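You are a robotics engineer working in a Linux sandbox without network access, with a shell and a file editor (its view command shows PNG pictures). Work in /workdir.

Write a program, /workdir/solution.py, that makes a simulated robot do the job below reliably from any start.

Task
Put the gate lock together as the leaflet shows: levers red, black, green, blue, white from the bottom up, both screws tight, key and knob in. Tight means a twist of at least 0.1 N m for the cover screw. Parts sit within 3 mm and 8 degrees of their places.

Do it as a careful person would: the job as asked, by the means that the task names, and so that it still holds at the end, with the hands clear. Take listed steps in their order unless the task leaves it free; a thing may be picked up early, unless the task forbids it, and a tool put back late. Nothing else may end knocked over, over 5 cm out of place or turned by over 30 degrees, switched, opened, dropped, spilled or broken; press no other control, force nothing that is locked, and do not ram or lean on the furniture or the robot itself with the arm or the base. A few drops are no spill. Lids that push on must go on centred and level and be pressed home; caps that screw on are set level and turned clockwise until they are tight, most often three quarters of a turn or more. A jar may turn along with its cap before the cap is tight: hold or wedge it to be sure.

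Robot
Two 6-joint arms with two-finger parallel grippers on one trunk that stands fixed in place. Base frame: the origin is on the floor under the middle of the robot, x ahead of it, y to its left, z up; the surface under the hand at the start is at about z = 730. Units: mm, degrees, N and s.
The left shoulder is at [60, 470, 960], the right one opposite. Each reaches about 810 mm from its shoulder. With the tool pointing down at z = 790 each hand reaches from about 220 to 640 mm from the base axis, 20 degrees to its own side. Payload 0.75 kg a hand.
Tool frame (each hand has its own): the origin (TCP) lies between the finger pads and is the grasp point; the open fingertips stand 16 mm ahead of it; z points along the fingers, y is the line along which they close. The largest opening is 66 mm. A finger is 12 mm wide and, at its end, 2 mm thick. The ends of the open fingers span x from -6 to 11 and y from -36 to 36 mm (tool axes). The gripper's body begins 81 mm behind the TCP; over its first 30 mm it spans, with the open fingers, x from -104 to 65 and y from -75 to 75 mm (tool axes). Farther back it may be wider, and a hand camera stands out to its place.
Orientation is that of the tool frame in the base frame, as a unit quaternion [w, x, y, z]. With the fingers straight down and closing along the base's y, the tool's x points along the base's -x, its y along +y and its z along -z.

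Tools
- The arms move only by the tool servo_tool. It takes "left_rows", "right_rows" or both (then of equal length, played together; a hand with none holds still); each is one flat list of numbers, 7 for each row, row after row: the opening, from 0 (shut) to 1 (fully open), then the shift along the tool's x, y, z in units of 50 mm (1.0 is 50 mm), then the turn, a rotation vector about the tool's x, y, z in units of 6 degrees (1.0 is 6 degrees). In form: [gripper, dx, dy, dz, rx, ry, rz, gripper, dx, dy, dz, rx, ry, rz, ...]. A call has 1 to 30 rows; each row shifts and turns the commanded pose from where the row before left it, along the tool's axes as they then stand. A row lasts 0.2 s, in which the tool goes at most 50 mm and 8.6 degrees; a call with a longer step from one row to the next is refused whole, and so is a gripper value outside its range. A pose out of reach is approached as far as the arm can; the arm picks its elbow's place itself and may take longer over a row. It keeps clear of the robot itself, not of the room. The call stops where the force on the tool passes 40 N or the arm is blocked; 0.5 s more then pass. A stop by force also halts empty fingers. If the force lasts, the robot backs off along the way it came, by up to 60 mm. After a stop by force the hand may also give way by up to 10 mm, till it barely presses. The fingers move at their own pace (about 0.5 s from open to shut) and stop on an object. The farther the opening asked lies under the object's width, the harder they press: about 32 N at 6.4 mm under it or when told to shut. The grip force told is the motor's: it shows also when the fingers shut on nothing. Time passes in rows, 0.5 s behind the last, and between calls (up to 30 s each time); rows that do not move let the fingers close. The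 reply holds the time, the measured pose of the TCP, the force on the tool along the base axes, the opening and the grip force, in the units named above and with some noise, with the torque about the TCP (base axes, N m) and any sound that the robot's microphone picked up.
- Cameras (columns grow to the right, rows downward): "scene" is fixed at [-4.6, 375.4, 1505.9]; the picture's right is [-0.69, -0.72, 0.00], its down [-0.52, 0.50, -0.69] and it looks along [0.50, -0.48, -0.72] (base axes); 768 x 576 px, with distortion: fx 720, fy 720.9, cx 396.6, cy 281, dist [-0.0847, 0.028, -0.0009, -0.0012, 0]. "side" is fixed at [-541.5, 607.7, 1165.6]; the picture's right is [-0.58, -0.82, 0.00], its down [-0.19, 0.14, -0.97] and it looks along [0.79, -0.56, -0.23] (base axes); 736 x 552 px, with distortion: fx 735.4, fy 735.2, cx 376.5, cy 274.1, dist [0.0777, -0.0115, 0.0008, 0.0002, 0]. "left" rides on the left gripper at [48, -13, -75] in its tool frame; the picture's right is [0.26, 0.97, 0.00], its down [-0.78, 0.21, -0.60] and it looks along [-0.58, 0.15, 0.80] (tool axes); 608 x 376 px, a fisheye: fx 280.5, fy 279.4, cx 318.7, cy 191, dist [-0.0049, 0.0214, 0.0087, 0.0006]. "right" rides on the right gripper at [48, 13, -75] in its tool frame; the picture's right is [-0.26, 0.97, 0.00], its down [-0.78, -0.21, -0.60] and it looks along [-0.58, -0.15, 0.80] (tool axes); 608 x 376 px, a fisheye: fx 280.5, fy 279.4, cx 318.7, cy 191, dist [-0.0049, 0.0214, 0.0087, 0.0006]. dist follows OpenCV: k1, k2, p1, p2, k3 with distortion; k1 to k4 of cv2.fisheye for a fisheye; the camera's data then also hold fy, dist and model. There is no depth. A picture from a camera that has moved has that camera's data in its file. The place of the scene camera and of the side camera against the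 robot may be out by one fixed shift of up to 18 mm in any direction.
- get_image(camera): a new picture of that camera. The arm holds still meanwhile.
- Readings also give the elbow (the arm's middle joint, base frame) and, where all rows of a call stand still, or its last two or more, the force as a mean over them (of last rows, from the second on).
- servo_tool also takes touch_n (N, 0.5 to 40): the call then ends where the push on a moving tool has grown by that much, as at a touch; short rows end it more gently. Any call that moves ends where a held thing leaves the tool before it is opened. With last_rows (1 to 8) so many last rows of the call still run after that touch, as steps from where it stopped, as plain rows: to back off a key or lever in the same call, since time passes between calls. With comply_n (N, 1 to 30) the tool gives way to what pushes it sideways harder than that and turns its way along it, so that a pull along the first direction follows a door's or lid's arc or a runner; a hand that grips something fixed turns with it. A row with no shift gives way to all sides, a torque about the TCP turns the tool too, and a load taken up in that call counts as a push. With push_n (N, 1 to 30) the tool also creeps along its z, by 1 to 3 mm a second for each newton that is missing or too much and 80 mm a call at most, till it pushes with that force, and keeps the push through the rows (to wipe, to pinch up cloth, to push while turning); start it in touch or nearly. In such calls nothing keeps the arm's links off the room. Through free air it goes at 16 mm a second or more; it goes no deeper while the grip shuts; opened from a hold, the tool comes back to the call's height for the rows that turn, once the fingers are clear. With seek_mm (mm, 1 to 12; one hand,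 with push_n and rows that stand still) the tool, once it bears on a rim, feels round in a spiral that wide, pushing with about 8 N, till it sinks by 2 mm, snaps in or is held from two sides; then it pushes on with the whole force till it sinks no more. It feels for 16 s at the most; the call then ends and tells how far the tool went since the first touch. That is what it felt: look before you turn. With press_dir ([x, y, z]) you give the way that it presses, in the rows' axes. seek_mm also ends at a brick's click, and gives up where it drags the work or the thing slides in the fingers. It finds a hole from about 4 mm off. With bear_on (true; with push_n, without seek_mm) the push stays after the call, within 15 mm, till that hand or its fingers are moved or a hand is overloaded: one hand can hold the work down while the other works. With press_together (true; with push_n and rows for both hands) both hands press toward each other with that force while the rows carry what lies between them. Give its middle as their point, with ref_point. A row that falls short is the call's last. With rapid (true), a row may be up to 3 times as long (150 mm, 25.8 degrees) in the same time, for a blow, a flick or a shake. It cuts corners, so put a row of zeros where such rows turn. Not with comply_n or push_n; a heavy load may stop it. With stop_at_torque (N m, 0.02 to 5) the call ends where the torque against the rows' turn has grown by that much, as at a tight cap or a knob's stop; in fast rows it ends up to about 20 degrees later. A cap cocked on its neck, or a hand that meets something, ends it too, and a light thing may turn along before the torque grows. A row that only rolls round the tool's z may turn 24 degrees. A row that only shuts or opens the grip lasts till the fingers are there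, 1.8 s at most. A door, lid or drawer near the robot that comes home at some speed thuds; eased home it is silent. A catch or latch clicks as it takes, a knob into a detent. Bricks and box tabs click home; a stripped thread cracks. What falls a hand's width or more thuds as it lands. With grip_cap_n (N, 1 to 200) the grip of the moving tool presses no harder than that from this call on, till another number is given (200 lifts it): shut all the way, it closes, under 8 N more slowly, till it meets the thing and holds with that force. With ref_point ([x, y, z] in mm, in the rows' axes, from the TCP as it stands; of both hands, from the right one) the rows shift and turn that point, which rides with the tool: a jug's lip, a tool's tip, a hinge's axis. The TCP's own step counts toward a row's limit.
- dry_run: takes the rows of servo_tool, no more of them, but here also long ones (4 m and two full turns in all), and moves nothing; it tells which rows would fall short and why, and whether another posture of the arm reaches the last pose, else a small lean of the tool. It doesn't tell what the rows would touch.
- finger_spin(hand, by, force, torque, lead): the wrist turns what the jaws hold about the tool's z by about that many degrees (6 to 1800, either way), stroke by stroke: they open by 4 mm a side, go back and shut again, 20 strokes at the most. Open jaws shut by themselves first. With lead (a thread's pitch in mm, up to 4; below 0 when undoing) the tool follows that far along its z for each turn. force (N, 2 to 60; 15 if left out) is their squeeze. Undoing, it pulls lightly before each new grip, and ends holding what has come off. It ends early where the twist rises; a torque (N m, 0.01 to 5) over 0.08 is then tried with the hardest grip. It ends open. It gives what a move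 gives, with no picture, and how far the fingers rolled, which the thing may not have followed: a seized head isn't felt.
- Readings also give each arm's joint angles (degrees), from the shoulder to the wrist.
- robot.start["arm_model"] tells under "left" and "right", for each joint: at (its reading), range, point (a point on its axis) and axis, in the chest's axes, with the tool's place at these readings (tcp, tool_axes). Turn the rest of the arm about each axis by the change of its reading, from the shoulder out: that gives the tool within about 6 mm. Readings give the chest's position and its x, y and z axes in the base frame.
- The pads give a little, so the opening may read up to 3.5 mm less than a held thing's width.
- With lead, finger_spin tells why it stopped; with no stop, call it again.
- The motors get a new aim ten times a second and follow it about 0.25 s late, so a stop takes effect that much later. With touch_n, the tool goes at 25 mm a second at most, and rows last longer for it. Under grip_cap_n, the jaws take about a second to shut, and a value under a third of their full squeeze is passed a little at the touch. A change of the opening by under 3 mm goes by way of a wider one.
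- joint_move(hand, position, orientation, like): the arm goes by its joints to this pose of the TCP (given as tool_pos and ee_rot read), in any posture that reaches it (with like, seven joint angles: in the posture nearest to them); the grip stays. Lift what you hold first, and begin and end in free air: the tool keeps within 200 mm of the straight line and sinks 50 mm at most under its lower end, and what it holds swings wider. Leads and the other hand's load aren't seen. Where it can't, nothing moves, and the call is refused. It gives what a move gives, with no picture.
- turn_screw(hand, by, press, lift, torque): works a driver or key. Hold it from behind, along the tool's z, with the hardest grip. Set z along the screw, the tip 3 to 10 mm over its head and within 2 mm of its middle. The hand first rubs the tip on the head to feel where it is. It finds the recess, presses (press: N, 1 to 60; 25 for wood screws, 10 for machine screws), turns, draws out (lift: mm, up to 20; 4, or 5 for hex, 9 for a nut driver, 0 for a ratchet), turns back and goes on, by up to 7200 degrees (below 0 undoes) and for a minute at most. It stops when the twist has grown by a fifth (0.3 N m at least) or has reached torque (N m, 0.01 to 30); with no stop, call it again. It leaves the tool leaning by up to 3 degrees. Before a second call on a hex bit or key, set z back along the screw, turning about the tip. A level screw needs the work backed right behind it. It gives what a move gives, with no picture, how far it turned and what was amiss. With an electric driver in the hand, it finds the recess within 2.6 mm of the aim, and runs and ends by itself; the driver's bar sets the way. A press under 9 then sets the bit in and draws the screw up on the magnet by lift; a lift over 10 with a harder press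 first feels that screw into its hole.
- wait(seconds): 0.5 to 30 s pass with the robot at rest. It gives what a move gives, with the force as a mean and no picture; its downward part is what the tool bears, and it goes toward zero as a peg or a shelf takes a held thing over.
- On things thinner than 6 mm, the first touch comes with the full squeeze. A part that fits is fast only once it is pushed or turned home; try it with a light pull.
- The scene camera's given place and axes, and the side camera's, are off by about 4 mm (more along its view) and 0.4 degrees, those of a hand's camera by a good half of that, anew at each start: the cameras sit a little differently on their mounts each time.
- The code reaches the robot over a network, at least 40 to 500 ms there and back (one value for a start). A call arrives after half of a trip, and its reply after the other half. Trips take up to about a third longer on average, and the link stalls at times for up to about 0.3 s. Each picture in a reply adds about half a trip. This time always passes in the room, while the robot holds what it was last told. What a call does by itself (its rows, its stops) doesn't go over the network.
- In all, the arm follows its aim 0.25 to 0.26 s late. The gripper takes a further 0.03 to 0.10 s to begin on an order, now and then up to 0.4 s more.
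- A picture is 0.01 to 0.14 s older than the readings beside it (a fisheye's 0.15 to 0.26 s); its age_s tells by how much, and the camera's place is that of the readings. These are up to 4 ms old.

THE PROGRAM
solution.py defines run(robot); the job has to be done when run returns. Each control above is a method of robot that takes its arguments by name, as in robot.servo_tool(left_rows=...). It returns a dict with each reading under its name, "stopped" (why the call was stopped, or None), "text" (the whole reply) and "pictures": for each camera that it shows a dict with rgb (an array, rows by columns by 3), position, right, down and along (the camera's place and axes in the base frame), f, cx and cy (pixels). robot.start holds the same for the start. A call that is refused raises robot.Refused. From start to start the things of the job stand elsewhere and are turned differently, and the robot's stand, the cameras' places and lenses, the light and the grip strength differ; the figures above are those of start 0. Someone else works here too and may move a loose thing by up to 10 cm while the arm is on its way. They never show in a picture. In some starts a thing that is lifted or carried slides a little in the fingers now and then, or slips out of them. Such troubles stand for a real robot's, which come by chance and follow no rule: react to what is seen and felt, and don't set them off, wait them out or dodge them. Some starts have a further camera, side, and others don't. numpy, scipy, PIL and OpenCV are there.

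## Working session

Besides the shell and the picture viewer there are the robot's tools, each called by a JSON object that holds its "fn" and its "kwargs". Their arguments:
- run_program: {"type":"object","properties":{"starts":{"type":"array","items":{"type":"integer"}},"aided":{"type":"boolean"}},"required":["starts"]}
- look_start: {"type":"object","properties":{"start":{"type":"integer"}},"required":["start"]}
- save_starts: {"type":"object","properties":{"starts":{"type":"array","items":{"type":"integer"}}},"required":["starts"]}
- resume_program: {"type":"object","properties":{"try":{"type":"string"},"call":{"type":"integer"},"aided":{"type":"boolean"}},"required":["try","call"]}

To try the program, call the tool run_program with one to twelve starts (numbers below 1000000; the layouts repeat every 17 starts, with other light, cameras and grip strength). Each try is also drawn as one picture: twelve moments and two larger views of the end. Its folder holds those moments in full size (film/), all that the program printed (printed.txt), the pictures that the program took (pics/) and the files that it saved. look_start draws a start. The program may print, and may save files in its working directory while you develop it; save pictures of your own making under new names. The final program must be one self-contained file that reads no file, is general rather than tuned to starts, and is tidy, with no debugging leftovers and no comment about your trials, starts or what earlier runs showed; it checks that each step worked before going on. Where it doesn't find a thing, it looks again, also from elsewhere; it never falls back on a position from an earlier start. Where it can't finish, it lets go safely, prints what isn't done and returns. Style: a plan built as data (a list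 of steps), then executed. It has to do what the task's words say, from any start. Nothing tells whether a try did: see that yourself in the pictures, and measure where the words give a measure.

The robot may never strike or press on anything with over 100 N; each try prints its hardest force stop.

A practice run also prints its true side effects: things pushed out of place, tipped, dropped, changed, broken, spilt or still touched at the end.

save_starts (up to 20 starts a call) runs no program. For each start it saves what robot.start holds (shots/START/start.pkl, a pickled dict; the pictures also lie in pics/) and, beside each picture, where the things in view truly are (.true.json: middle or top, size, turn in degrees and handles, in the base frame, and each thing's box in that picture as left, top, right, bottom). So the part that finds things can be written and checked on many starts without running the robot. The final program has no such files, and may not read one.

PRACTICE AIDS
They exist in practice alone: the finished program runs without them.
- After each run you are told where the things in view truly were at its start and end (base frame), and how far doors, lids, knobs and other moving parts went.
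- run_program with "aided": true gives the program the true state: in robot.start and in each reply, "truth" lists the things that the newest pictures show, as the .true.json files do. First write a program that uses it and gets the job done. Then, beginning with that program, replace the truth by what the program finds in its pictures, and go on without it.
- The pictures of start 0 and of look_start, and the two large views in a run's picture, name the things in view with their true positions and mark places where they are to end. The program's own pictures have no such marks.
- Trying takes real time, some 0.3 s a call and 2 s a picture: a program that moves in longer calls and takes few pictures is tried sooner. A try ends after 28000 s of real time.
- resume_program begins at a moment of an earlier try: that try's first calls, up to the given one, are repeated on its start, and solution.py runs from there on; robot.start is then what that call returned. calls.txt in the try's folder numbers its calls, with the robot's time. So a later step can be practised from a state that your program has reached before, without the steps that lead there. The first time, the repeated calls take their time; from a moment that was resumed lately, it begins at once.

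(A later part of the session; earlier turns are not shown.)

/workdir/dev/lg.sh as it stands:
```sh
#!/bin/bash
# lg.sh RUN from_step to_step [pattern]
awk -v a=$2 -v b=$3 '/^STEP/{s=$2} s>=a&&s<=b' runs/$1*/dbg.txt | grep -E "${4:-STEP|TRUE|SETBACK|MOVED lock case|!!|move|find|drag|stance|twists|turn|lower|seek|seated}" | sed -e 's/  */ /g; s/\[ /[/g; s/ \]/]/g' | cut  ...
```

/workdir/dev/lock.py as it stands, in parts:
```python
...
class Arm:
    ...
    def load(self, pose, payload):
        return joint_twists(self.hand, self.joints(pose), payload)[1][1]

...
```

View /workdir/m1.png

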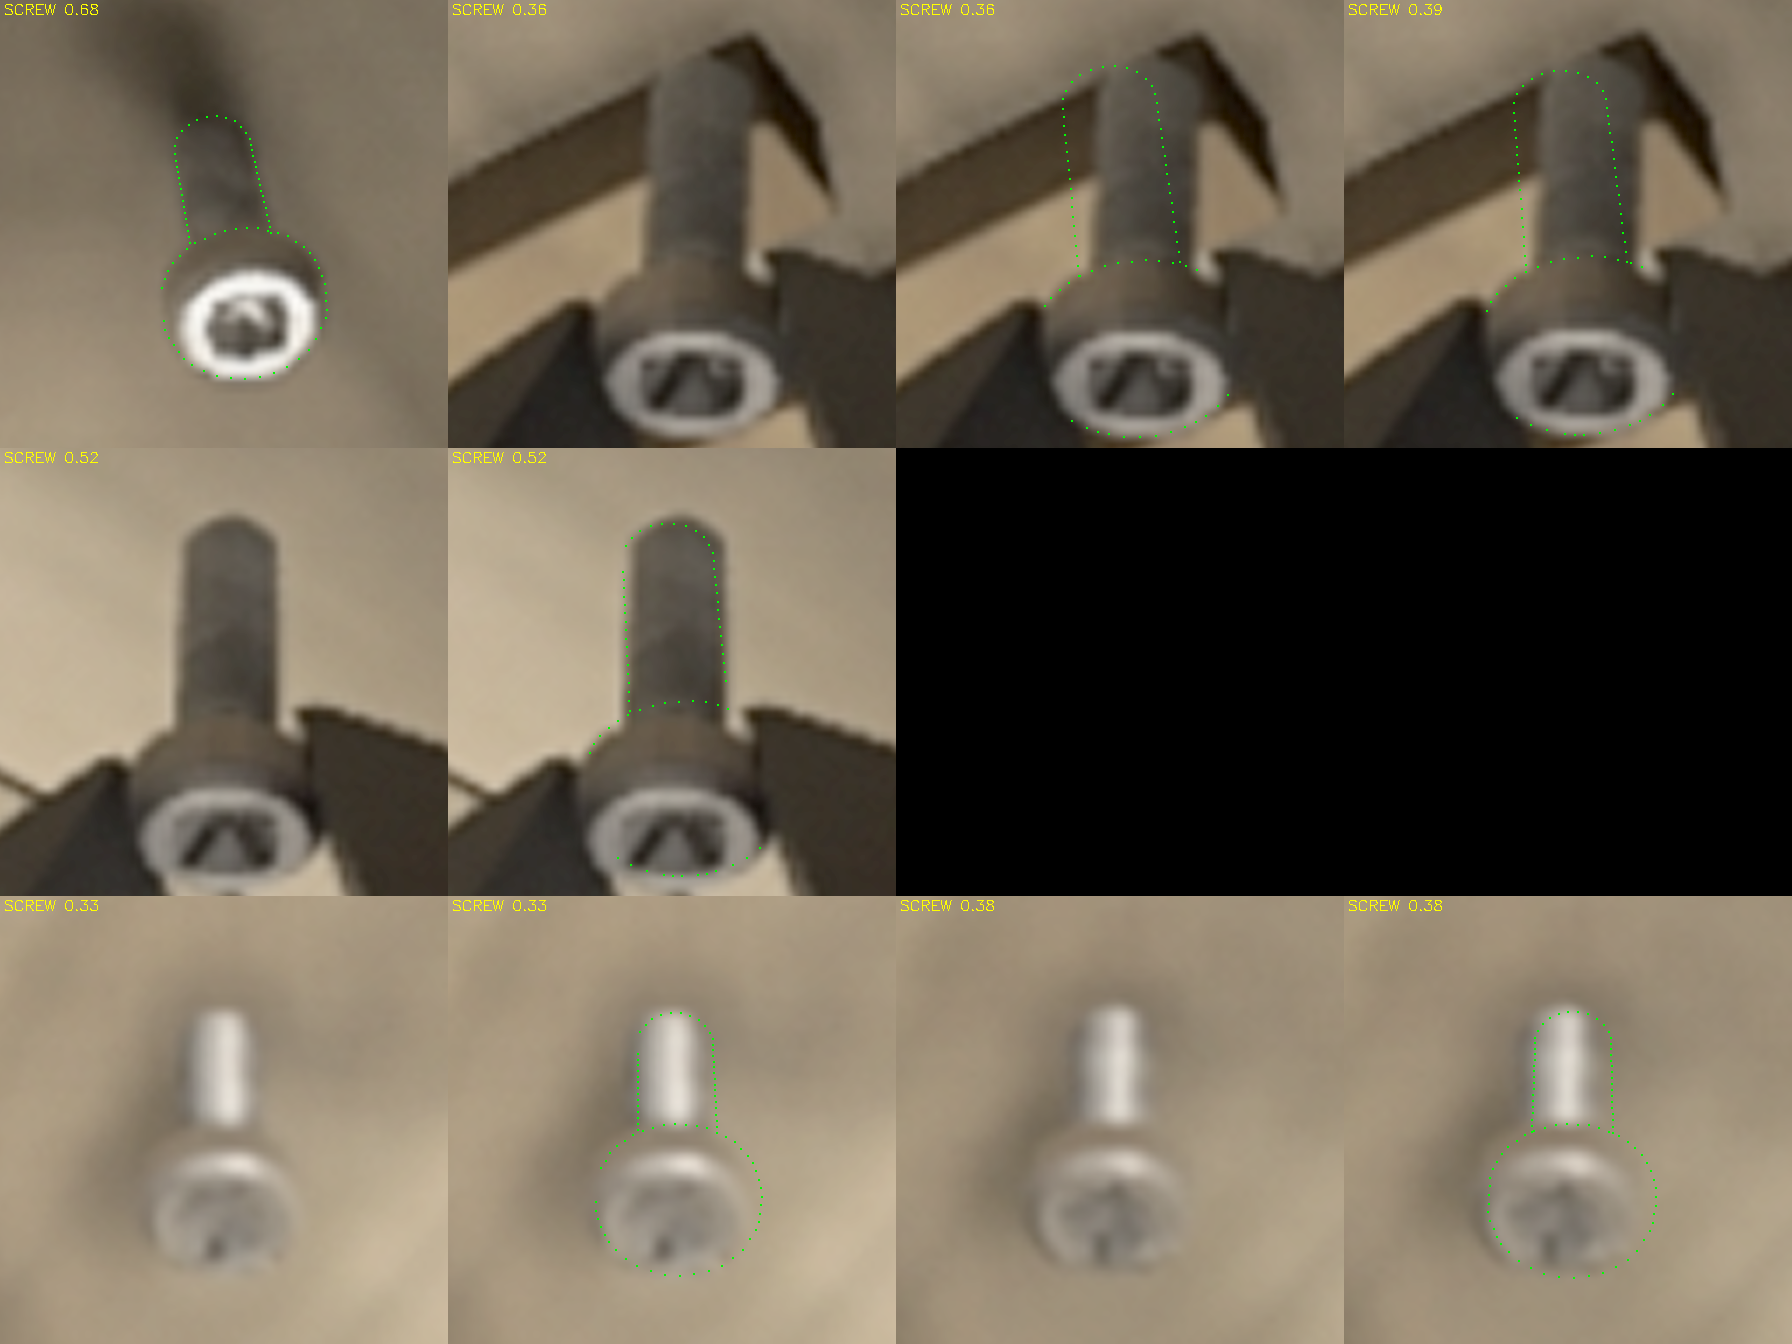

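```bash
cd /workdir; echo == 57; dev/lg.sh 046_start57 1 1 'aim|lower|grope|adjust|SETBACK|!!|MOVED|grip|seated|move' | head -30 | cut -c1-260; grep '!!' runs/046_start57/dbg.txt | head -2; echo == 54; dev/lg.sh 046_start54 2 2 . | head -16; dev/lg.sh 046_start54 4 5 'seated|move|TRUE|aim'; echo == 60;  dev/lg.sh 046_start60 13 13 'roll|stance' | head -22; echo == 55; dev/lg.sh 046_start55 13 15 'roll|stance'; echo == 56; dev/lg.sh 046_start56 13 13 'roll|stance'
```

```text
== 57
 move right lean 14 w 25 cost 2.0 True [436.34 -319.17 730.] [424.54 -108.94 734.]
 lower [-0.04 -0.33 -0.66] [0.9 0. 0.9]
 grip right 0 -> 25.7 31.1
 move right lean 14 w 25 cost 0.7 True [433.83 -317.91 776.14] [424.54 -108.94 734.]
 aim [0.36 -0.62 59.93 0.97 -4.3 0.32]
 aim [2.27 -0.17 43.9 0.5 -3.08 -0.34]
 lower [0.53 0.24 25.37] [-1. -1.9 4.6]
 grope 1.2 True 25.4 [0.01 -0.24 22.39] [3.5 3. -6.1]
 lower [0.37 -0.09 1.5] [-5.4 -5.9 2.1]
 lower [0.7 0.01 1.4] [-6.5 -5.8 8.9]
 aim [0.79 -0.21 1.73 -0.18 0.02 0.01]
 aim [-0.69 -0.41 1.82 -0.36 -0.1 0.19]
 aim [-0.73 -0.31 1.72 -0. 0.27 0.06]
 aim [-0.91 -0. 1.37 0.24 -0.79 -0.13]
 aim [0.3 -0.29 1.67 0.01 0.42 0.13]
 adjusted [0.29 -0.29 1.68]
 grip right 30 -> 29.8 0.1
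 !! servo_tool 75 stopped in row 3 (right hand): the arm was blocked (hand on something outside); the commanded pose is now the measured one ["right joints allow a turn a
 SETBACK 75 stopped in row 3 (right hand): the arm was blocked (hand on something outside); the commanded pose is now the measured one
 grip right 35.4 -> 35.3 0.3
 !! servo_tool 78 stopped in row 3 (right hand): the arm was blocked (hand on something outside); the commanded pose is now the measured one ["right joints allow a turn a
 SETBACK 78 stopped in row 3 (right hand): the arm was blocked (hand on something outside); the commanded pose is now the measured one
 !! servo_tool 79 stopped in row 4 (right hand): the arm was blocked (hand on something outside); the commanded pose is now the measured one ["right joints allow a turn a
 MOVED lock case [428.0, -81.0, 748.0] [406.0, -122.0, 760.0] -100.0 -95.0
 SETBACK 81 the bolt isn't where it was
 !! servo_tool 82 stopped in row 4 (right hand): the arm was blocked (hand on something outside); the commanded pose is now the measured one ["right joints allow a turn a
 !! servo_tool 83 stopped in row 10 (right hand): the arm was blocked (hand on something outside); the commanded pose is now the measured one ["right joints allow a turn 
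 SETBACK 83 stopped in row 10 (right hand): the arm was blocked (hand on something outside); the commanded pose is now the measured one
 !! servo_tool 84 stopped in row 6 (right hand): the arm was blocked (hand on something outside); the commanded pose is now the measured one ["right joints allow a turn a
 SETBACK 84 stopped in row 6 (right hand): the arm was blocked (hand on something outside); the commanded pose is now the measured one
  !! servo_tool 75 stopped in row 3 (right hand): the arm was blocked (hand on something outside); the commanded pose is now the measured one ["right joints allow a turn about the tool's z of: [220.0, -120.0]", 'stops so far: 1', 'stopped in row 3 (right hand): the arm was blocked (hand on something outside); the commanded pose is now the measured one']
  !! servo_tool 78 stopped in row 3 (right hand): the arm was blocked (hand on something outside); the commanded pose is now the measured one ["right joints allow a turn about the tool's z of: [220.0, -130.0]", 'stops so far: 2', 'stopped in row 3 (right hand): the arm was blocked (hand on something outside); the commanded pose is now the measured one']
== 54
STEP 2 put the ring in call 94 t 133.6
 move right lean 0 w 18 cost 1.1 True [237.71 -42.31 729.89] [364.82 -211.74 739.32]
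 #32 c96 RING 0.82/189 [-0.44 0.03 -0.12 0.01 0.02 -0.1]
 #33 c96 RING 0.82/189 [-0.44 0.03 -0.11 0.01 0.02 -0.27]
 approach 5 [-0.56 -0.34 5.19] [-0.87 0.74 -0.06]
 lower [1.9 1.03 9.25] [0.7 -0.1 4.6]
 SETBACK 102 something holds the fingers off the ring
 grip right 33.6 -> 33.5 0.1
 move right lean 0 w 18 cost 1.1 True [237.57 -42.73 729.88] [364.82 -211.74 739.32]
 #34 c106 RING 0.82/186 [0.18 -0.08 -0.15 0. -0. -0.04]
 #35 c106 RING 0.82/186 [0.18 -0.07 -0.15 0. 0. -0.09]
 approach 5 [-0.99 0.28 5.2] [-0.98 0.5 -0.17]
 lower [1.3 0.57 9.09] [0.4 -0.9 7.7]
 SETBACK 112 something holds the fingers off the ring
 grip right 33.6 -> 33.5 0.0
 move right lean 0 w 18 cost 1.1 True [237.69 -42.57 729.85] [364.82 -211.74 739.32]
 move right lean 14 w 30 cost 2.4 True [290.7 81.23 744.] [404.47 -176.43 743.41]
 move right lean 14 w 30 cost 0.8 True [291.83 81.05 786.06] [404.47 -176.43 743.41]
 aim [3.27 0.12 46.79 -1.38 -3.67 -0.58]
 aim [1.39 1.27 38.85 -0.69 -2.67 -0.23]
 seated black lever True [0.36 0.42 -0.03 -0. -0.01 -0.22]
 TRUE 4 black lever [0.6 0.3 0. 0.]
 move None
 move None
 move None
 move None
 move None
 TRUE 5 green lever [-266.4 58.9 -2. 7.]
== 60
 stance right 2 533
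 roll 315 None 0.006 157 9.9 [-4.6 -3.6 0.9] [([463.0, -134.0, 761.0], 49.0)]
 roll 315 None -0.011 158 9.7 [-1.9 -0.4 -0.2] [([463.0, -133.0, 760.0], 93.0)]
 roll 315 None 0.007 157 9.7 [-1.8 -2.2 1.8] [([464.0, -133.0, 759.0], 139.0)]
 roll 315 None 0.05 158 9.8 [-0.8 -1.3 1.3] [([464.0, -133.0, 758.0], -173.0)]
 roll 315 None 0.025 158 9.7 [1.2 0.9 -0.2] [([464.0, -133.0, 757.0], -130.0)]
 roll 315 None 0.041 158 9.7 [-1. -1.6 5.7] [([467.0, -131.0, 757.0], -53.0)]
 roll 315 None stopped in row 6 (right hand): the held thing left the tool; 0.045 -72 0.0 [-0.1 -0.4 -0.7] [([467.0, -132.0, 756.0], -7.0)]
 roll 315 None stopped in row 5 (right hand): the held thing left the tool; 0.033 -96 0.1 [-1.6 -1.1 -0.3] [([462.0, -132.0, 756.0], -63.0)]
 roll 60 0.12 0.034 31 9.8 [-0.4 -2.8 11.3] [([462.0, -132.0, 756.0], -70.0)]
 roll 60 0.12 0.079 30 9.8 [-4.2 -5.4 14.1] [([462.0, -132.0, 755.0], -125.0)]
 roll 60 0.12 0.034 30 9.7 [-6.2 -4.2 8.8] [([462.0, -132.0, 755.0], 176.0)]
 roll 60 0.12 0.075 30 9.8 [-2.3 -1.6 10.2] [([463.0, -132.0, 755.0], 119.0)]
 roll 60 0.12 0.086 30 9.7 [-0.2 -1.4 7.8] [([464.0, -132.0, 755.0], 61.0)]
 roll 60 0.12 0.079 30 10.0 [-0.6 -2. 7.4] [([464.0, -132.0, 755.0], 43.0)]
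 roll 60 0.12 0.111 30 9.9 [-0.8 -1.3 9.4] [([465.0, -131.0, 755.0], 42.0)]
 roll 60 0.12 0.091 30 9.7 [-1.4 -2.5 11.6] [([466.0, -131.0, 755.0], 41.0)]
 roll 60 0.12 0.102 30 9.7 [-0.9 -1.5 6.5] [([467.0, -131.0, 755.0], 40.0)]
 roll 60 0.12 0.08 30 9.7 [-0.2 -1.5 7.7] [([468.0, -131.0, 755.0], 39.0)]
 roll 60 0.12 0.105 30 9.6 [1.8 -0.3 7.3] [([470.0, -131.0, 755.0], 38.0)]
 roll 60 0.12 0.119 30 9.4 [-1.2 -2.4 8.6] [([470.0, -130.0, 755.0], 38.0)]
 roll 60 0.12 0.105 30 9.1 [1.1 -0.7 11.2] [([472.0, -130.0, 755.0], 36.0)]
== 55
 stance left 2 593
 roll 315 None -0.014 156 9.8 [0.2 0.8 5.] [([450.0, 25.0, 761.0], -29.0)]
 roll 315 None 0.023 156 9.8 [0.5 -0.7 8.1] [([451.0, 25.0, 760.0], 18.0)]
 roll 315 None 0.007 156 9.9 [-2.2 1.5 7.3] [([450.0, 25.0, 759.0], 65.0)]
 roll 315 None 0.055 156 9.5 [-1.1 1.3 0.6] [([450.0, 25.0, 758.0], 113.0)]
 roll 315 None -0.018 156 9.5 [-1.3 2.6 0.7] [([450.0, 25.0, 758.0], 170.0)]
 roll 315 None 0.007 156 9.7 [2.6 -2.3 1.7] [([450.0, 25.0, 757.0], -136.0)]
 roll 315 None 0.075 155 9.6 [0.4 -0.6 0.1] [([452.0, 24.0, 756.0], -92.0)]
 roll 60 0.12 stopped in row 3 (left hand): the torque grew by the amount -0.027 -22 9.6 [-1.9 3.7 -0.8] [([451.0, 24.0, 755.0], -38.0)]
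 roll 60 0.12 stopped in row 3 (left hand): the torque grew by the amount -0.036 -25 9.1 [-2.4 3.6 -0.4] [([451.0, 24.0, 755.0], -39.0)]
 roll 60 0.12 stopped in row 4 (left hand): the torque grew by the amount -0.081 -13 9.4 [-1.3 2.5 1.3] [([451.0, 24.0, 755.0], -45.0)]
 stance right 2 474
 roll 315 None -0.005 157 9.8 [-3.5 -3.6 2.2] [([451.0, 24.0, 755.0], -45.0), ([377.0, -117.0, 761.0], -173.0)]
 roll 315 None 0.015 157 9.7 [-1.3 -2.1 1.7] [([452.0, 24.0, 755.0], -45.0), ([377.0, -116.0, 760.0], -125.0)]
 roll 315 None 0.003 157 9.8 [-2.4 -0.8 1.2] [([452.0, 24.0, 755.0], -45.0), ([377.0, -116.0, 759.0], -81.0)]
 roll 315 None 0.013 157 9.7 [-0.3 0. 1.6] [([452.0, 25.0, 755.0], -45.0), ([377.0, -116.0, 758.0], -34.0)]
 roll 315 None -0.02 157 9.9 [-0.6 -0.8 5.3] [([452.0, 25.0, 755.0], -45.0), ([377.0, -116.0, 758.0], 15.0)]
 roll 315 None -0.018 157 9.8 [0.7 0.2 4.4] [([452.0, 25.0, 755.0], -45.0), ([377.0, -116.0, 757.0], 66.0)]
 roll 315 None stopped in row 4 (right hand): the held thing left the tool; 0.037 -117 0.0 [-0.7 -0.1 0.3] [([453.0, 26.0, 755.0], -45.0), ([378.0, -114.0, 756.0], 117.0)
 roll 315 None 0.068 157 9.7 [1.8 1. 4.9] [([453.0, 26.0, 755.0], -46.0), ([378.0, -114.0, 756.0], 103.0)]
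 roll 60 0.12 stopped in row 3 (right hand): the torque grew by the amount -0.061 -17 9.6 [0. 0.2 0.2] [([453.0, 26.0, 755.0], -45.0), ([378.0, -114.0, 755.0], 179.0)]
 roll 60 0.12 0.118 29 9.5 [0.4 -3.1 7.9] [([453.0, 26.0, 755.0], -46.0), ([378.0, -114.0, 755.0], 178.0)]
 roll 60 0.12 stopped in row 3 (right hand): the torque grew by the amount -0.072 -19 9.3 [-0.3 0. 0.4] [([453.0, 27.0, 755.0], -46.0), ([378.0, -114.0, 755.0], 178.0)]
 roll 60 0.12 0.096 30 9.5 [0.7 -4.8 5.5] [([453.0, 27.0, 755.0], -46.0), ([378.0, -113.0, 755.0], 178.0)]
 roll 60 0.12 stopped in row 5 (right hand): the torque grew by the amount -0.042 -10 9.6 [-0.1 0.1 1.6] [([454.0, 27.0, 755.0], -46.0), ([378.0, -113.0, 755.0], 177.0)]
== 56
 stance right 2 558
 roll 315 None -0.027 156 9.8 [-0.2 -0.6 -0.5] [([436.0, -61.0, 761.0], -159.0)]
 roll 315 None 0.032 156 9.5 [-3.7 -3.9 2.] [([437.0, -60.0, 760.0], -109.0)]
 roll 315 None 0.036 156 9.6 [-0.1 -0.4 5.7] [([437.0, -60.0, 759.0], -61.0)]
 roll 315 None stopped in row 7 (right hand): the held thing left the tool; 0.027 -59 0.0 [-2.3 -1.7 0.4] [([437.0, -60.0, 758.0], -14.0)]
 roll 315 None 0.025 156 9.5 [0.7 0.1 2.6] [([438.0, -57.0, 758.0], 2.0)]
 roll 315 None 0.041 156 9.7 [1.1 0.3 7.8] [([439.0, -57.0, 758.0], 55.0)]
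 roll 315 None 0.024 155 9.5 [3.1 2.8 2.] [([439.0, -57.0, 757.0], 100.0)]
 roll 315 None stopped in row 6 (right hand): the held thing left the tool; -0.001 -82 0.1 [-0.8 -1.5 -0.6] [([442.0, -55.0, 756.0], 149.0)]
 roll 60 0.12 0.06 28 9.5 [-1.8 -3.6 11.1] [([442.0, -54.0, 756.0], 144.0)]
 roll 60 0.12 0.038 28 9.5 [-4.2 -6.3 13.4] [([442.0, -54.0, 756.0], 87.0)]
 roll 60 0.12 0.053 28 9.3 [-4.1 -3.7 12.] [([442.0, -54.0, 756.0], 30.0)]
 roll 60 0.12 0.071 28 9.6 [-1.9 -4.1 10.7] [([444.0, -53.0, 755.0], -32.0)]
 roll 60 0.12 0.053 28 9.6 [-2.4 -4.4 9.6] [([445.0, -53.0, 755.0], -92.0)]
 roll 60 0.12 stopped in row 6 (right hand): the torque grew by the amount -0.093 -4 9.6 [-2.5 -1.4 2.] [([446.0, -52.0, 755.0], -151.0)]
 roll 60 0.12 stopped in row 3 (right hand): the torque grew by the amount -0.112 -25 9.1 [-1.8 -1.6 4.9] [([446.0, -52.0, 755.0], -171.0)]
 roll 60 0.12 stopped in row 3 (right hand): the torque grew by the amount -0.11 -28 9.3 [-2.7 -1.6 4.9] [([448.0, -52.0, 755.0], -176.0)]
```

```bash
cd /workdir; dev/lg.sh 046_start55 16 17 . | grep -v "approach" | head -120 | cut -c1-130
```

```text
STEP 16 put the key in call 596 t 813.1
 move left lean 49 w 6 cost 6.2 True [593.73 28.2 735.81] [380.86 -47.68 743.38]
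 #252 c599 KEY 0.66/293 [-0.36 -1.58 0.18 0.05 0. 0.14]
 #253 c599 KEY 0.66/295 [-0.34 -1.72 0.26 0.01 0. 0.17]
 lower [0.85 1.68 -0.74] [0.3 -0.4 0.]
 reach [0.85 1.68 -0.74]
 grip left 0 -> 5.7 24.0
 #254 c607 KEY 0.68/347 [-0.04 -0.17 0.1 0.73 -0.16 -0.51]
 #255 c607 KEY 0.67/344 [-0.16 -0.23 0.18 1.03 0.79 -0.27]
 move left lean 49 w 6 cost 1.1 True [591.82 29.97 781.85] [380.86 -47.68 743.38]
 #256 c609 KEY 0.65/339 [0.04 -0.16 0.11 0.73 -0.35 -0.4]
 #257 c609 KEY 0.67/342 [0.39 -0.35 -1.71 0.6 -1.09 -0.35]
 #258 c609 COVER 0.72/450 [1.41 -1.15 -0.02 -0.08 0.04 -0.4]
 #259 c609 COVER 0.73/455 [1.43 -1.18 -0.01 -0.08 0.05 -0.4]
 aim [-1.3 1.06 40.6 -2.9 -1.92 0.42]
 #260 c611 KEY 0.63/327 [0.07 -0.14 0.08 0.66 -0.38 -0.44]
 #261 c611 KEY 0.66/340 [0.55 -0.33 -1.78 0.42 -2.6 -0.4]
 #262 c611 COVER 0.74/483 [-0.31 -0.15 -0.03 0.03 0.02 -0.01]
 #263 c611 COVER 0.74/484 [-0.32 -0.15 -0.03 0.03 0.02 -0.01]
 aim [-0.19 0.45 34.15 -2.08 -1.87 0.03]
 lineup [0.06 -0.68 1.17] [-0.5 1.3 0.7] [-75. 54. 58. 56. 68. -99.]
 lower [-0.38 -0.05 0.62] [-0.7 3.4 0.7]
 lower [-0.38 -0.05 0.62] [-0.7 3.4 0.7]
 grip left 15.8 -> 15.5 0.2
 #264 c622 COVER 0.70/426 [0.07 0.04 0.1 -0.04 0. 0.01]
 #265 c622 COVER 0.70/426 [0.07 0.04 0.1 -0.04 0. 0.01]
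 #266 c622 KEY 0.65/262 [0.28 -0.27 -0.01 0.01 -0. -0.44]
 #267 c622 KEY 0.73/284 [0.43 -2.15 0.11 1.77 -0.08 -0.16]
 seated key True [0.28 -0.26 -0.01 0.01 -0. -0.44]
 TRUE 16 key [-0.5 -0.2 -0.4 -1.]
STEP 17 put the knob in call 622 t 846.4
 move right lean 35 w 46 cost 2.4 True [615.1 -138.24 733.08] [446.45 -24.2 741.49]
 #268 c625 KNOB 0.72/410 [0.42 1.75 0.04 0.49 -0.02 -0.02]
 #269 c625 KNOB 0.71/409 [0.44 1.78 0.03 0.52 -0.02 -0.06]
 turn -12
 lower [-0.47 0.85 -0.82] [1.3 0.1 0.6]
 reach [-0.47 0.85 -0.82]
 grip right 0 -> 44.4 24.2
 #270 c632 KNOB 0.56/450 [-0.39 -0.07 -0.42 0.25 0.14 -0.15]
 #271 c632 KNOB 0.57/453 [-0.38 -0.08 -0.45 0.36 0.13 -0.03]
 turn -41
 move right lean 35 w 46 cost 1.1 True [616.35 -135.83 782.01] [446.45 -24.2 741.49]
 #272 c634 KNOB 0.58/462 [0.16 0. -0.04 0.12 0.08 0.03]
 #273 c634 KNOB 0.58/463 [0.17 -0.01 -0.05 0.33 0.08 0.35]
 #274 c634 COVER 0.62/474 [0.13 1.29 -0.07 -0.4 0.04 -0.42]
 #275 c634 COVER 0.63/479 [0.14 1.34 -0.05 -0.41 0.06 -0.46]
 aim [-5.81 -4.33 58.08 -0.8 3.83 0.56]
 #276 c636 KNOB 0.56/447 [0.17 0.01 -0.04 0.08 0.1 0.03]
 #277 c636 KNOB 0.56/447 [0.18 -0. -0.06 0.22 0.09 0.24]
 #278 c636 COVER 0.63/483 [-0.27 -0.72 -0.2 -0.16 -0.16 0.33]
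 #279 c636 COVER 0.63/482 [-0.26 -0.72 -0.2 -0.16 -0.15 0.34]
 aim [3.04 1.66 42.7 -1.38 2.88 -0.72]
 lineup [0.3 -0.11 -0.68] [-2. -4.3 -0.7] [61. 51. 60. -40. 64. 90.]
 lower [1.15 0.78 18.93] [-0.6 -1.3 7.7]
 grope 1.2 False 18.9 [0.63 0.33 18.85] [2.9 3.5 -3.3]
 lower [0.63 -0.04 18.52] [-0.6 -0.5 4.]
 grope 2.0 False 18.5 [0.62 -0.1 18.53] [3.8 4. -2.2]
 lower [1.04 0.1 18.43] [-1.1 -1.3 4.8]
 grope 2.8 False 18.4 [1.02 0.39 18.54] [3. 3.4 -3.3]
 lower [1.32 0.36 18.34] [-1.1 0.1 4.6]
 lower [1.55 0.46 18.64] [-0.3 -0.9 4.6]
 lower [2.64 -0.12 20.26] [-2.8 -5.1 1.9]
 #280 c662 KNOB 0.55/448 [0.53 -0.01 -0.18 0.24 3.25 -0.09]
 #281 c662 KNOB 0.55/446 [0.57 -0.01 -0.22 0.46 3.31 0.2]
 #282 c662 COVER 0.63/474 [-0.14 -0.18 -0.21 -0.13 -0.18 0.07]
 #283 c662 COVER 0.63/473 [-0.11 -0.17 -0.22 -0.13 -0.17 0.07]
 aim [-1.61 -3.87 46.01 -4.2 3.52 0.12]
 lineup [0.36 -0.4 0.49] [-1.9 -3.5 -0.8] [62. 50. 62. -44. 64. 94.]
 lower [1.11 0.06 18.23] [-4.2 -6.5 3.1]
 grope 1.2 False 18.2 [0.52 -0.78 18.] [4. 4.8 -1.2]
 lower [0.9 -0.58 17.91] [-2.6 -6.1 4.1]
 grope 2.0 False 17.9 [1.01 -0.44 18.01] [1.7 0. -2.7]
 lower [1.02 -0.17 17.79] [-3.7 -4.4 4.9]
 grope 2.8 True 17.8 [1.92 -1.05 15.91] [1.7 2.2 -2.6]
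 lower [1.11 0.04 2.62] [-2. -1.6 4.1]
 grope 2.8 False 2.6 [1.59 0.12 2.73] [0.6 0.1 2.]
 lower [1.61 0.04 2.72] [-1.5 -3.1 5.8]
 #284 c685 KNOB 0.52/425 [0.31 -0.07 -0.08 0.29 2.23 -0.16]
 #285 c685 KNOB 0.52/426 [0.33 -0.09 -0.09 0.48 2.29 0.07]
 #286 c685 COVER 0.62/475 [0.76 1.24 -0.62 -0.18 -0.1 0.04]
 #287 c685 COVER 0.63/482 [0.87 1.39 -0.74 -0.21 -0.11 0.02]
 aim [-4.41 -5.55 42.26 -3.05 2.96 0.24]
 lineup [0. 1.01 0.27] [-2.4 -4.1 -1.4] [62. 50. 63. -46. 63. 96.]
 lower [1.44 -0.11 3.7] [-1. -1.1 5.]
 grope 1.2 False 3.7 [1.22 -0.6 3.61] [3.2 4.7 -0.2]
 lower [1.55 -0.52 3.62] [-1.7 -3.7 3.7]
 grope 2.0 False 3.6 [1.52 -0.3 3.62] [0.4 1.5 -2.4]
 lower [1.62 -0.12 3.42] [-1.1 -1. 6.2]
 grope 2.8 False 3.4 [1.46 -0.35 3.7] [1.6 3.5 0.3]
 lower [1.64 -0.14 3.62] [-3. -6.3 3.7]
 #288 c706 KNOB 0.51/419 [0.52 -0.09 -0.28 0.53 4.5 -0.42]
 #289 c706 KNOB 0.51/421 [0.67 -0.11 -0.33 0.68 4.83 -0.26]
 #290 c706 COVER 0.66/422 [-0.59 -0.98 -0.08 -0.1 -0.13 0.05]
 #291 c706 COVER 0.66/422 [-0.69 -1.08 0.01 -0.08 -0.12 0.06]
 aim [0.75 -0.77 42.25 -3.26 3.06 0.02]
 lineup [-0.28 -0.16 0.21] [-2.6 -4.6 0.] [63. 50. 64. -49. 63. 98.]
 lower [1.62 -0.14 6.68] [-4. -9.4 5.7]
 grope 1.2 False 6.7 [1.54 -0.94 6.8] [1.7 1.9 -0.1]
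 lower [2.82 -0.37 6.38] [-4.7 -7.5 6.8]
 grope 2.0 False 6.4 [2.8 -1.08 6.51] [2.3 2.3 -3.6]
 lower [2.52 -0.61 5.9] [-1. -4.1 6.4]
 grope 2.8 False 5.9 [2.73 -0.68 6.1] [1. 1. -3.1]
 lower [3.02 -0.59 5.52] [-0.6 -1. 5.6]
 SETBACK 725 the knob won't go in
 move right lean 43 w 46 cost 1.3 True [449.42 -23.07 792.7] [446.76 -23.95 741.24]
 #292 c727 KNOB 0.51/425 [0.44 -0.04 -0.22 0.28 1.92 -0.12]
 #293 c727 KNOB 0.50/422 [0.48 -0.06 -0.23 0.52 2.01 0.12]
 #294 c727 COVER 0.69/375 [-0.22 -0.04 -0.13 -0.03 -0.03 0.04]
 #295 c727 COVER 0.69/375 [-0.23 -0.04 -0.13 -0.03 -0.03 0.04]
 aim [-2.21 -4.96 55.72 -6.13 0.71 0.08]
 #296 c729 KNOB 0.49/410 [0.41 -0.04 -0.15 0.3 1.92 -0.11]
 #297 c729 KNOB 0.50/418 [0.46 -0.07 -0.17 0.63 2.03 0.25]
 #298 c729 COVER 0.60/308 [0.1 -0.06 -0.03 -0.14 -0.11 0.02]
 #299 c729 COVER 0.60/309 [0.16 0. -0.07 -0.15 -0.11 0.02]
 aim [-0.86 -0.67 41.5 -2.83 0.03 -0.02]
 lineup [0.8 -0.23 -0.26] [-0.6 0.9 -0.9] [63. 51. 65. -52. 63. 101.]
 lower [0.28 0.1 19.26] [-1.8 -1.4 1.5]
 grope 1.2 False 19.3 [-0.33 -0.7 18.56] [1.2 3.2 -2.3]
 lower [0.99 0.06 18.96] [-2.4 -4.7 3.2]
 grope 2.0 False 19.0 [0.46 -0.19 18.86] [2.3 3.3 -2.]
```

```bash
cd /workdir; for r in 043_start18 045_start34 045_start41; do echo == $r; dev/lg.sh $r 12 13 'TRUE|twist|grip .* 0 ->|stance' | awk '/grip/{printf "%s/%s ", $5,$6; next} {print}' | cut -c1-170 | head -12;  dev/lg.sh $r 13 13 'roll' | head -18 | awk '{printf "%s:%s(%s) ",$2,$3,$4}'; echo; done; for s in 52 53 54 55 56 57 58 60; do echo $s $(grep -E "grip .* 0 ->" runs/046_start$s/dbg.txt | head -14 | awk '{printf "%s:%s ",$5,$6}'); done
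```

```text
== 043_start18
9.6/33.1  TRUE 12 first screw [array([-67.8, 43.3, 31. , -94.])]
 stance left 2 599
9.9/32.6 9.8/33.0 9.5/32.8 9.5/33.1 9.2/33.3 9.0/32.7 9.7/33.3 9.3/33.4  twist 0.078 60 [-5.4 6.2 3.9] [([410.0, -63.0, 748.0], -85.0), ([447.0, 9.0, 755.0], -24.0)]
9.0/32.8  twist 0.105 -12 [-0.1 -1.6 5.5] [([410.0, -63.0, 748.0], -85.0), ([447.0, 9.0, 755.0], -100.0)]
9.8/32.3  twist 0.14 -13 [-2.2 1.4 2.1] [([410.0, -63.0, 748.0], -85.0), ([447.0, 9.0, 755.0], -108.0)]
9.6/32.9  twist 0.108 -13 [-0.4 0.3 4.1] [([410.0, -63.0, 748.0], -85.0), ([447.0, 9.0, 755.0], -109.0)]
9.4/33.4  twist 0.095 -13 [-4.2 2.4 5.5] [([411.0, -63.0, 748.0], -85.0), ([447.0, 9.0, 755.0], -109.0)]
9.2/33.4  twist 0.087 -13 [-2. 0.3 6.4] [([411.0, -63.0, 748.0], -85.0), ([447.0, 9.0, 755.0], -109.0)]
9.5/33.0  twist 0.097 -12 [-4.2 4.1 1.8] [([411.0, -63.0, 748.0], -85.0), ([447.0, 9.0, 755.0], -109.0)]
9.2/33.1  twist 0.216 5 [-3.2 2.1 1.4] [([411.0, -63.0, 748.0], -85.0), ([447.0, 9.0, 755.0], -110.0)]
 TRUE 13 first screw [array([-68.6, 42.1, 25. , -110.])]

== 045_start34
9.4/32.8  TRUE 12 first screw [array([-67.2, 42.8, 31. , 147.])]
 stance right 2 593
9.8/33.0 9.7/33.1 9.7/33.7 9.8/33.0 9.5/33.2 9.6/33.8 9.9/32.7 9.7/32.7  twist 0.065 63 [-1.4 -3.1 0.4] [([443.0, -133.0, 748.0], -85.0), ([480.0, -61.0, 755.0], -147.0)]
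9.6/33.2  twist 0.095 64 [-0.3 -4.2 8.6] [([442.0, -133.0, 748.0], -85.0), ([479.0, -61.0, 755.0], 140.0)]
9.7/33.7  twist 0.095 63 [-0.8 -4. 7.1] [([442.0, -133.0, 748.0], -85.0), ([478.0, -61.0, 755.0], 136.0)]
9.5/33.2  twist 0.107 63 [-2.9 -4.9 6.4] [([442.0, -133.0, 748.0], -85.0), ([478.0, -61.0, 755.0], 135.0)]
9.7/32.9  twist 0.119 64 [-1.7 -4. 8.7] [([442.0, -133.0, 748.0], -85.0), ([478.0, -61.0, 755.0], 134.0)]
9.4/33.4  twist 0.112 64 [-3.7 -6.6 6.1] [([441.0, -133.0, 748.0], -84.0), ([478.0, -61.0, 755.0], 133.0)]
9.0/33.2  twist 0.116 64 [-1.3 -3.4 9.1] [([441.0, -132.0, 748.0], -84.0), ([477.0, -60.0, 755.0], 132.0)]
9.2/32.9  twist 0.128 64 [0.8 -3.3 11.5] [([441.0, -132.0, 748.0], -84.0), ([477.0, -60.0, 755.0], 128.0)]
8.9/32.8  twist 0.105 64 [-0.9 -4.1 8.2] [([441.0, -132.0, 748.0], -84.0), ([477.0, -60.0, 755.0], 127.0)]
9.2/33.1  twist 0.14 63 [-1. -4.1 6.7] [([441.0, -132.0, 748.0], -84.0), ([477.0, -60.0, 755.0], 126.0)]
10:-0.003(0.4) 6:0.033(0.2) 12:0.04(0.2) 18:0.01(0.5) 18:0.018(0.3) 18:0.112(1.0) 10:0.1(0.7) 6:0.079(0.7) 12:0.069(0.5) 18:0.121(1.0) 18:0.07(0.8) 18:0.072(0.5) 10:0.103(1.2) 6:0.069(0.8) 12:0.035(0.7) 18:0.13(1.0) 18:0.058(0.7) 18:0.131(1.1) 
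== 045_start41
10.0/33.0  TRUE 12 first screw [array([-68.7, 42.6, 31. , 132.])]
 stance right 2 591
9.5/33.1 9.5/33.3 9.3/33.0 9.7/33.1 9.7/33.2 9.4/32.4 9.5/32.9 9.5/32.5  twist 0.142 62 [-5.3 -8.6 6.5] [([417.0, -100.0, 748.0], -79.0), ([447.0, -25.0, 755.0], -173.0)]
9.5/32.8  twist 0.136 62 [-0.8 -4.2 6.7] [([418.0, -100.0, 748.0], -79.0), ([447.0, -25.0, 755.0], 126.0)]
9.4/32.7  twist 0.103 62 [-2.9 -5.7 7.6] [([417.0, -100.0, 748.0], -79.0), ([447.0, -25.0, 755.0], 120.0)]
9.6/33.0  twist 0.145 62 [0.5 -3.1 10.4] [([417.0, -100.0, 748.0], -79.0), ([447.0, -25.0, 755.0], 119.0)]
 TRUE 13 first screw [array([-67.9, 43.8, 25. , 119.])]
10:0.007(0.1) 6:0.029(0.2) 12:0.027(0.7) 18:0.042(0.5) 18:0.151(1.1) 18:0.133(1.2) 10:0.089(0.6) 6:0.115(0.7) 12:0.108(1.1) 18:0.063(1.0) 18:0.13(1.2) 18:0.142(1.4) 10:0.069(0.6) 6:0.096(0.8) 12:0.095(1.0) 18:0.046(0.7) 18:0.106(1.2) 18:0.1(1.3) 
52 25.5:32.9 17.9:33.0 28.9:33.1 29.2:33.2 29.0:33.0 29.0:33.1 29.2:33.2 17.6:33.1 18.6:33.0 3.8:32.6 31.7:32.9 9.9:33.2 0.1:23.3 0.0:25.5
53 5.6:33.5 5.5:33.0 5.5:33.0 5.9:33.2 5.9:33.0 17.5:33.3 29.2:33.4 28.9:33.1 29.2:33.2 40.3:32.4 29.4:33.4 28.9:33.3 29.0:33.4 17.5:32.3
54 5.6:31.0 0.0:23.7 0.1:24.2 0.2:23.9 25.7:30.6 29.2:31.1 29.0:31.1
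55 25.8:24.1 17.5:23.1 29.3:24.3 29.2:24.3 29.1:24.0 29.1:24.0 29.3:23.8 17.5:24.0 18.9:23.7 4.0:24.2 31.8:24.5 9.6:23.8 9.8:23.9 9.8:23.7
56 25.5:32.3 17.7:32.9 28.9:32.8 28.8:33.3 29.1:32.7 28.8:32.4 29.1:33.1 17.3:32.5 18.8:32.8 31.4:32.9 9.4:32.8 9.8:33.2 9.5:32.7 9.9:33.1
57 25.7:31.1 17.3:31.2 17.8:30.9
58 25.5:33.3 17.7:32.9 29.0:33.4 28.8:32.8 29.1:33.4 29.0:32.9 28.8:32.7 17.9:32.5 19.1:33.0 19.1:32.9 3.7:32.6 31.4:32.6 0.0:25.9 0.0:25.7
60 25.6:19.9 17.8:20.4 29.0:20.0 29.1:20.0 29.1:19.8 28.9:20.4 29.2:20.3 28.8:20.3 29.3:19.9 29.5:20.2 17.8:20.0 19.2:20.0 31.6:19.9 9.8:19.9
```

```bash
cd /workdir/dev; python3 vf.py 046_start55 268p,268,270p,270,272p,272,284p,284 3 75
```

```text
(no output)
```

View /workdir/m1.png

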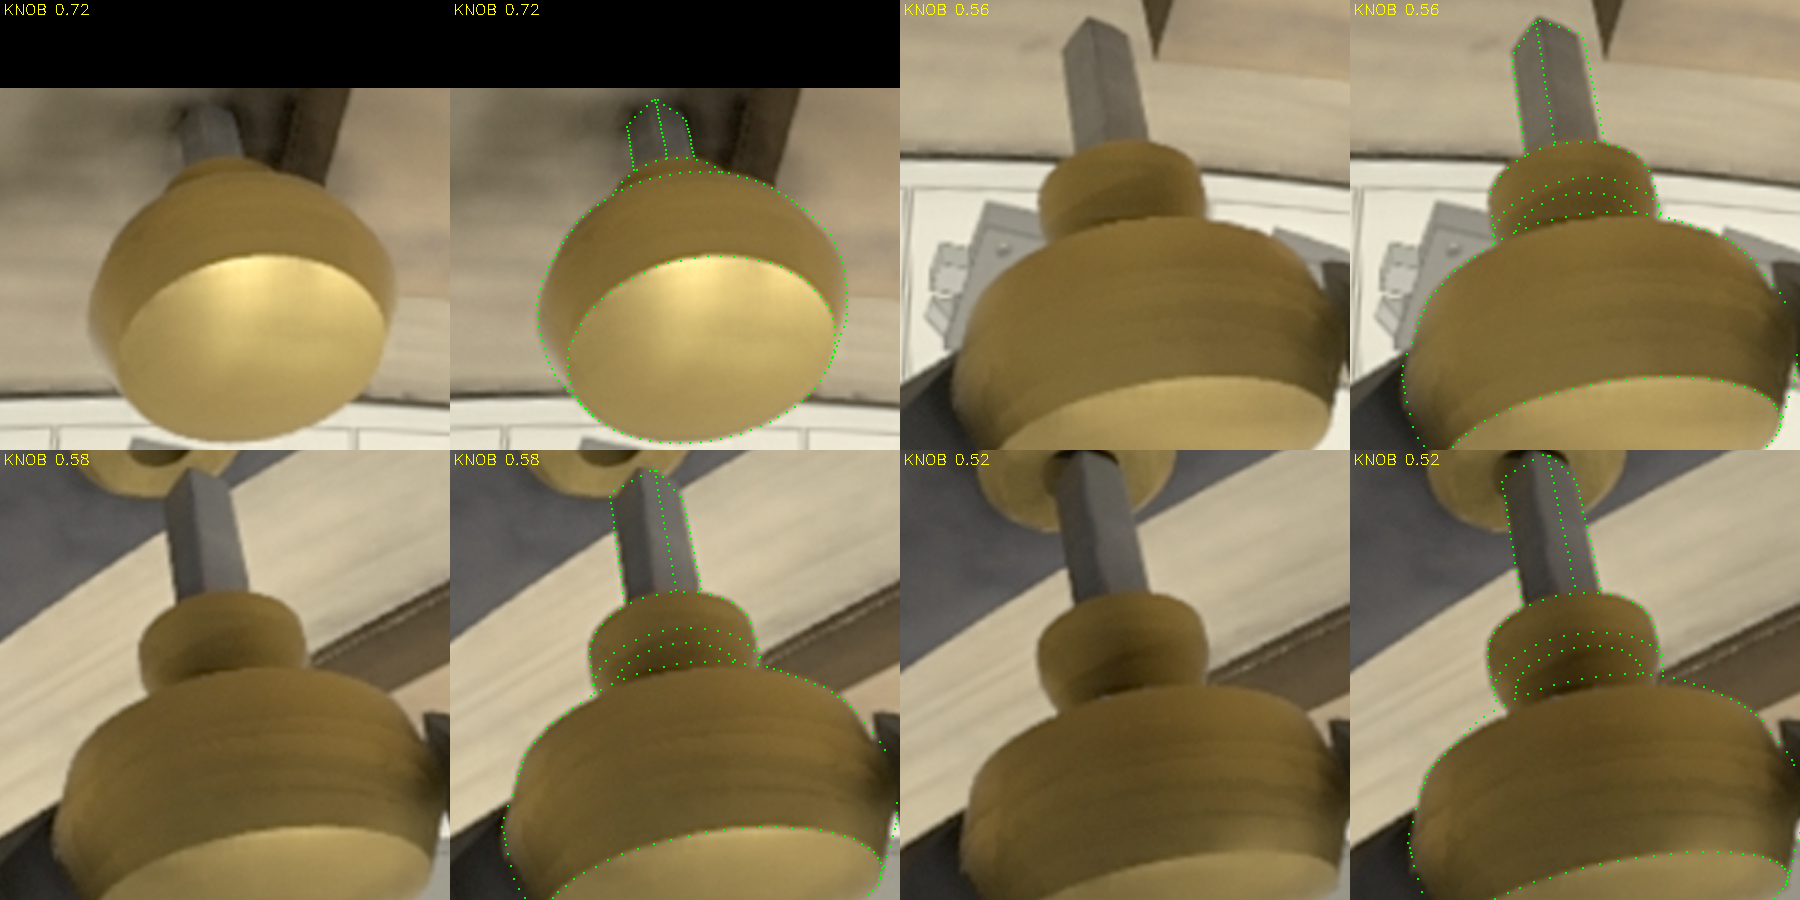

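```bash
cd /workdir; python3 - <<'EOF'
import json,glob,numpy as np
for n in range(17):
    T={}
    for f in glob.glob(f'shots/{n}/**/*.true.json',recursive=True):
        t=json.load(open(f));t=t['things'] if isinstance(t,dict) else t
        for x in t: T.setdefault(x['name'],x)
    d=T.get('cross screwdriver'); c=T['lock case']
    if n==0: print(d)
    near=sorted((round(float(np.hypot(*(np.array(x['centre'])-d['centre'])[:2]))),k) for k,x in T.items() if x is not d)[:3] if d else ''
    print(n,d and (d['centre'],d['yaw']),c['centre'],c['yaw'],near)
EOF
ls runs/046_start55/pics | head -30
```

```text
{'name': 'cross screwdriver', 'centre': [295.0, 9.0, 745.0], 'size': [204.0, 34.0, 31.0], 'yaw': -98.0, 'tilt': 0, 'foot_top_z': [730.0, 761.0], 'handles': [[302.0, 65.0, 745.0]]}
0 ([295.0, 9.0, 745.0], -98.0) [466.0, -105.0, 748.0] -89.0 [(68, 'cover screw'), (151, 'brass follower'), (206, 'lock case')]
1 ([250.0, -108.0, 745.0], -95.0) [408.0, -64.0, 748.0] -86.0 [(144, 'cover screw'), (164, 'lock case'), (181, 'dead bolt')]
2 ([319.0, -235.0, 745.0], -99.0) [452.0, -247.0, 748.0] -85.0 [(134, 'lock case'), (193, 'bevelled latch'), (206, 'brass door knob')]
3 None [397.0, -217.0, 748.0] -100.0 
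4 None [442.0, -16.0, 748.0] -85.0 
5 None [397.0, -132.0, 748.0] -86.0 
6 None [429.0, -81.0, 748.0] -100.0 
7 ([287.0, -65.0, 745.0], -89.0) [444.0, -97.0, 748.0] -81.0 [(155, 'brass follower'), (160, 'lock case'), (191, 'brass door knob')]
8 None [488.0, -158.0, 748.0] -87.0 
9 ([314.0, -137.0, 745.0], -94.0) [416.0, -205.0, 748.0] -90.0 [(123, 'lock case'), (198, 'brass ward ring'), (216, 'brass door knob')]
10 ([273.0, -92.0, 745.0], -82.0) [386.0, -141.0, 748.0] -94.0 [(123, 'lock case'), (140, 'brass follower'), (178, 'brass ward ring')]
11 ([306.0, -95.0, 745.0], -82.0) [415.0, -106.0, 748.0] -88.0 [(62, 'cover screw'), (110, 'lock case'), (220, 'gate key')]
12 ([326.0, -38.0, 745.0], -93.0) [439.0, -98.0, 748.0] -90.0 [(74, 'cover screw'), (128, 'lock case'), (129, 'brass ward ring')]
13 ([305.0, -27.0, 745.0], -96.0) [445.0, -129.0, 748.0] -70.0 [(173, 'lock case'), (205, 'brass follower'), (206, 'cover screw')]
14 ([311.0, -45.0, 745.0], -94.0) [414.0, -61.0, 748.0] -90.0 [(104, 'lock case'), (179, 'brass ward ring'), (208, 'brass follower')]
15 None [443.0, -107.0, 748.0] -77.0 
16 None [445.0, -230.0, 748.0] -91.0 
000_left.json
000_left.png
000_right.json
000_right.png
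000_scene.json
000_scene.png
000_side.json
000_side.png
004_left.json
004_left.png
006_left.json
006_left.png
008_left.json
008_left.png
011_left.json
011_left.png
015_right.json
015_right.png
018_right.json
018_right.png
021_right.json
021_right.png
023_right.json
023_right.png
026_right.json
026_right.png
029_right.json
029_right.png
037_right.json
037_right.png
```

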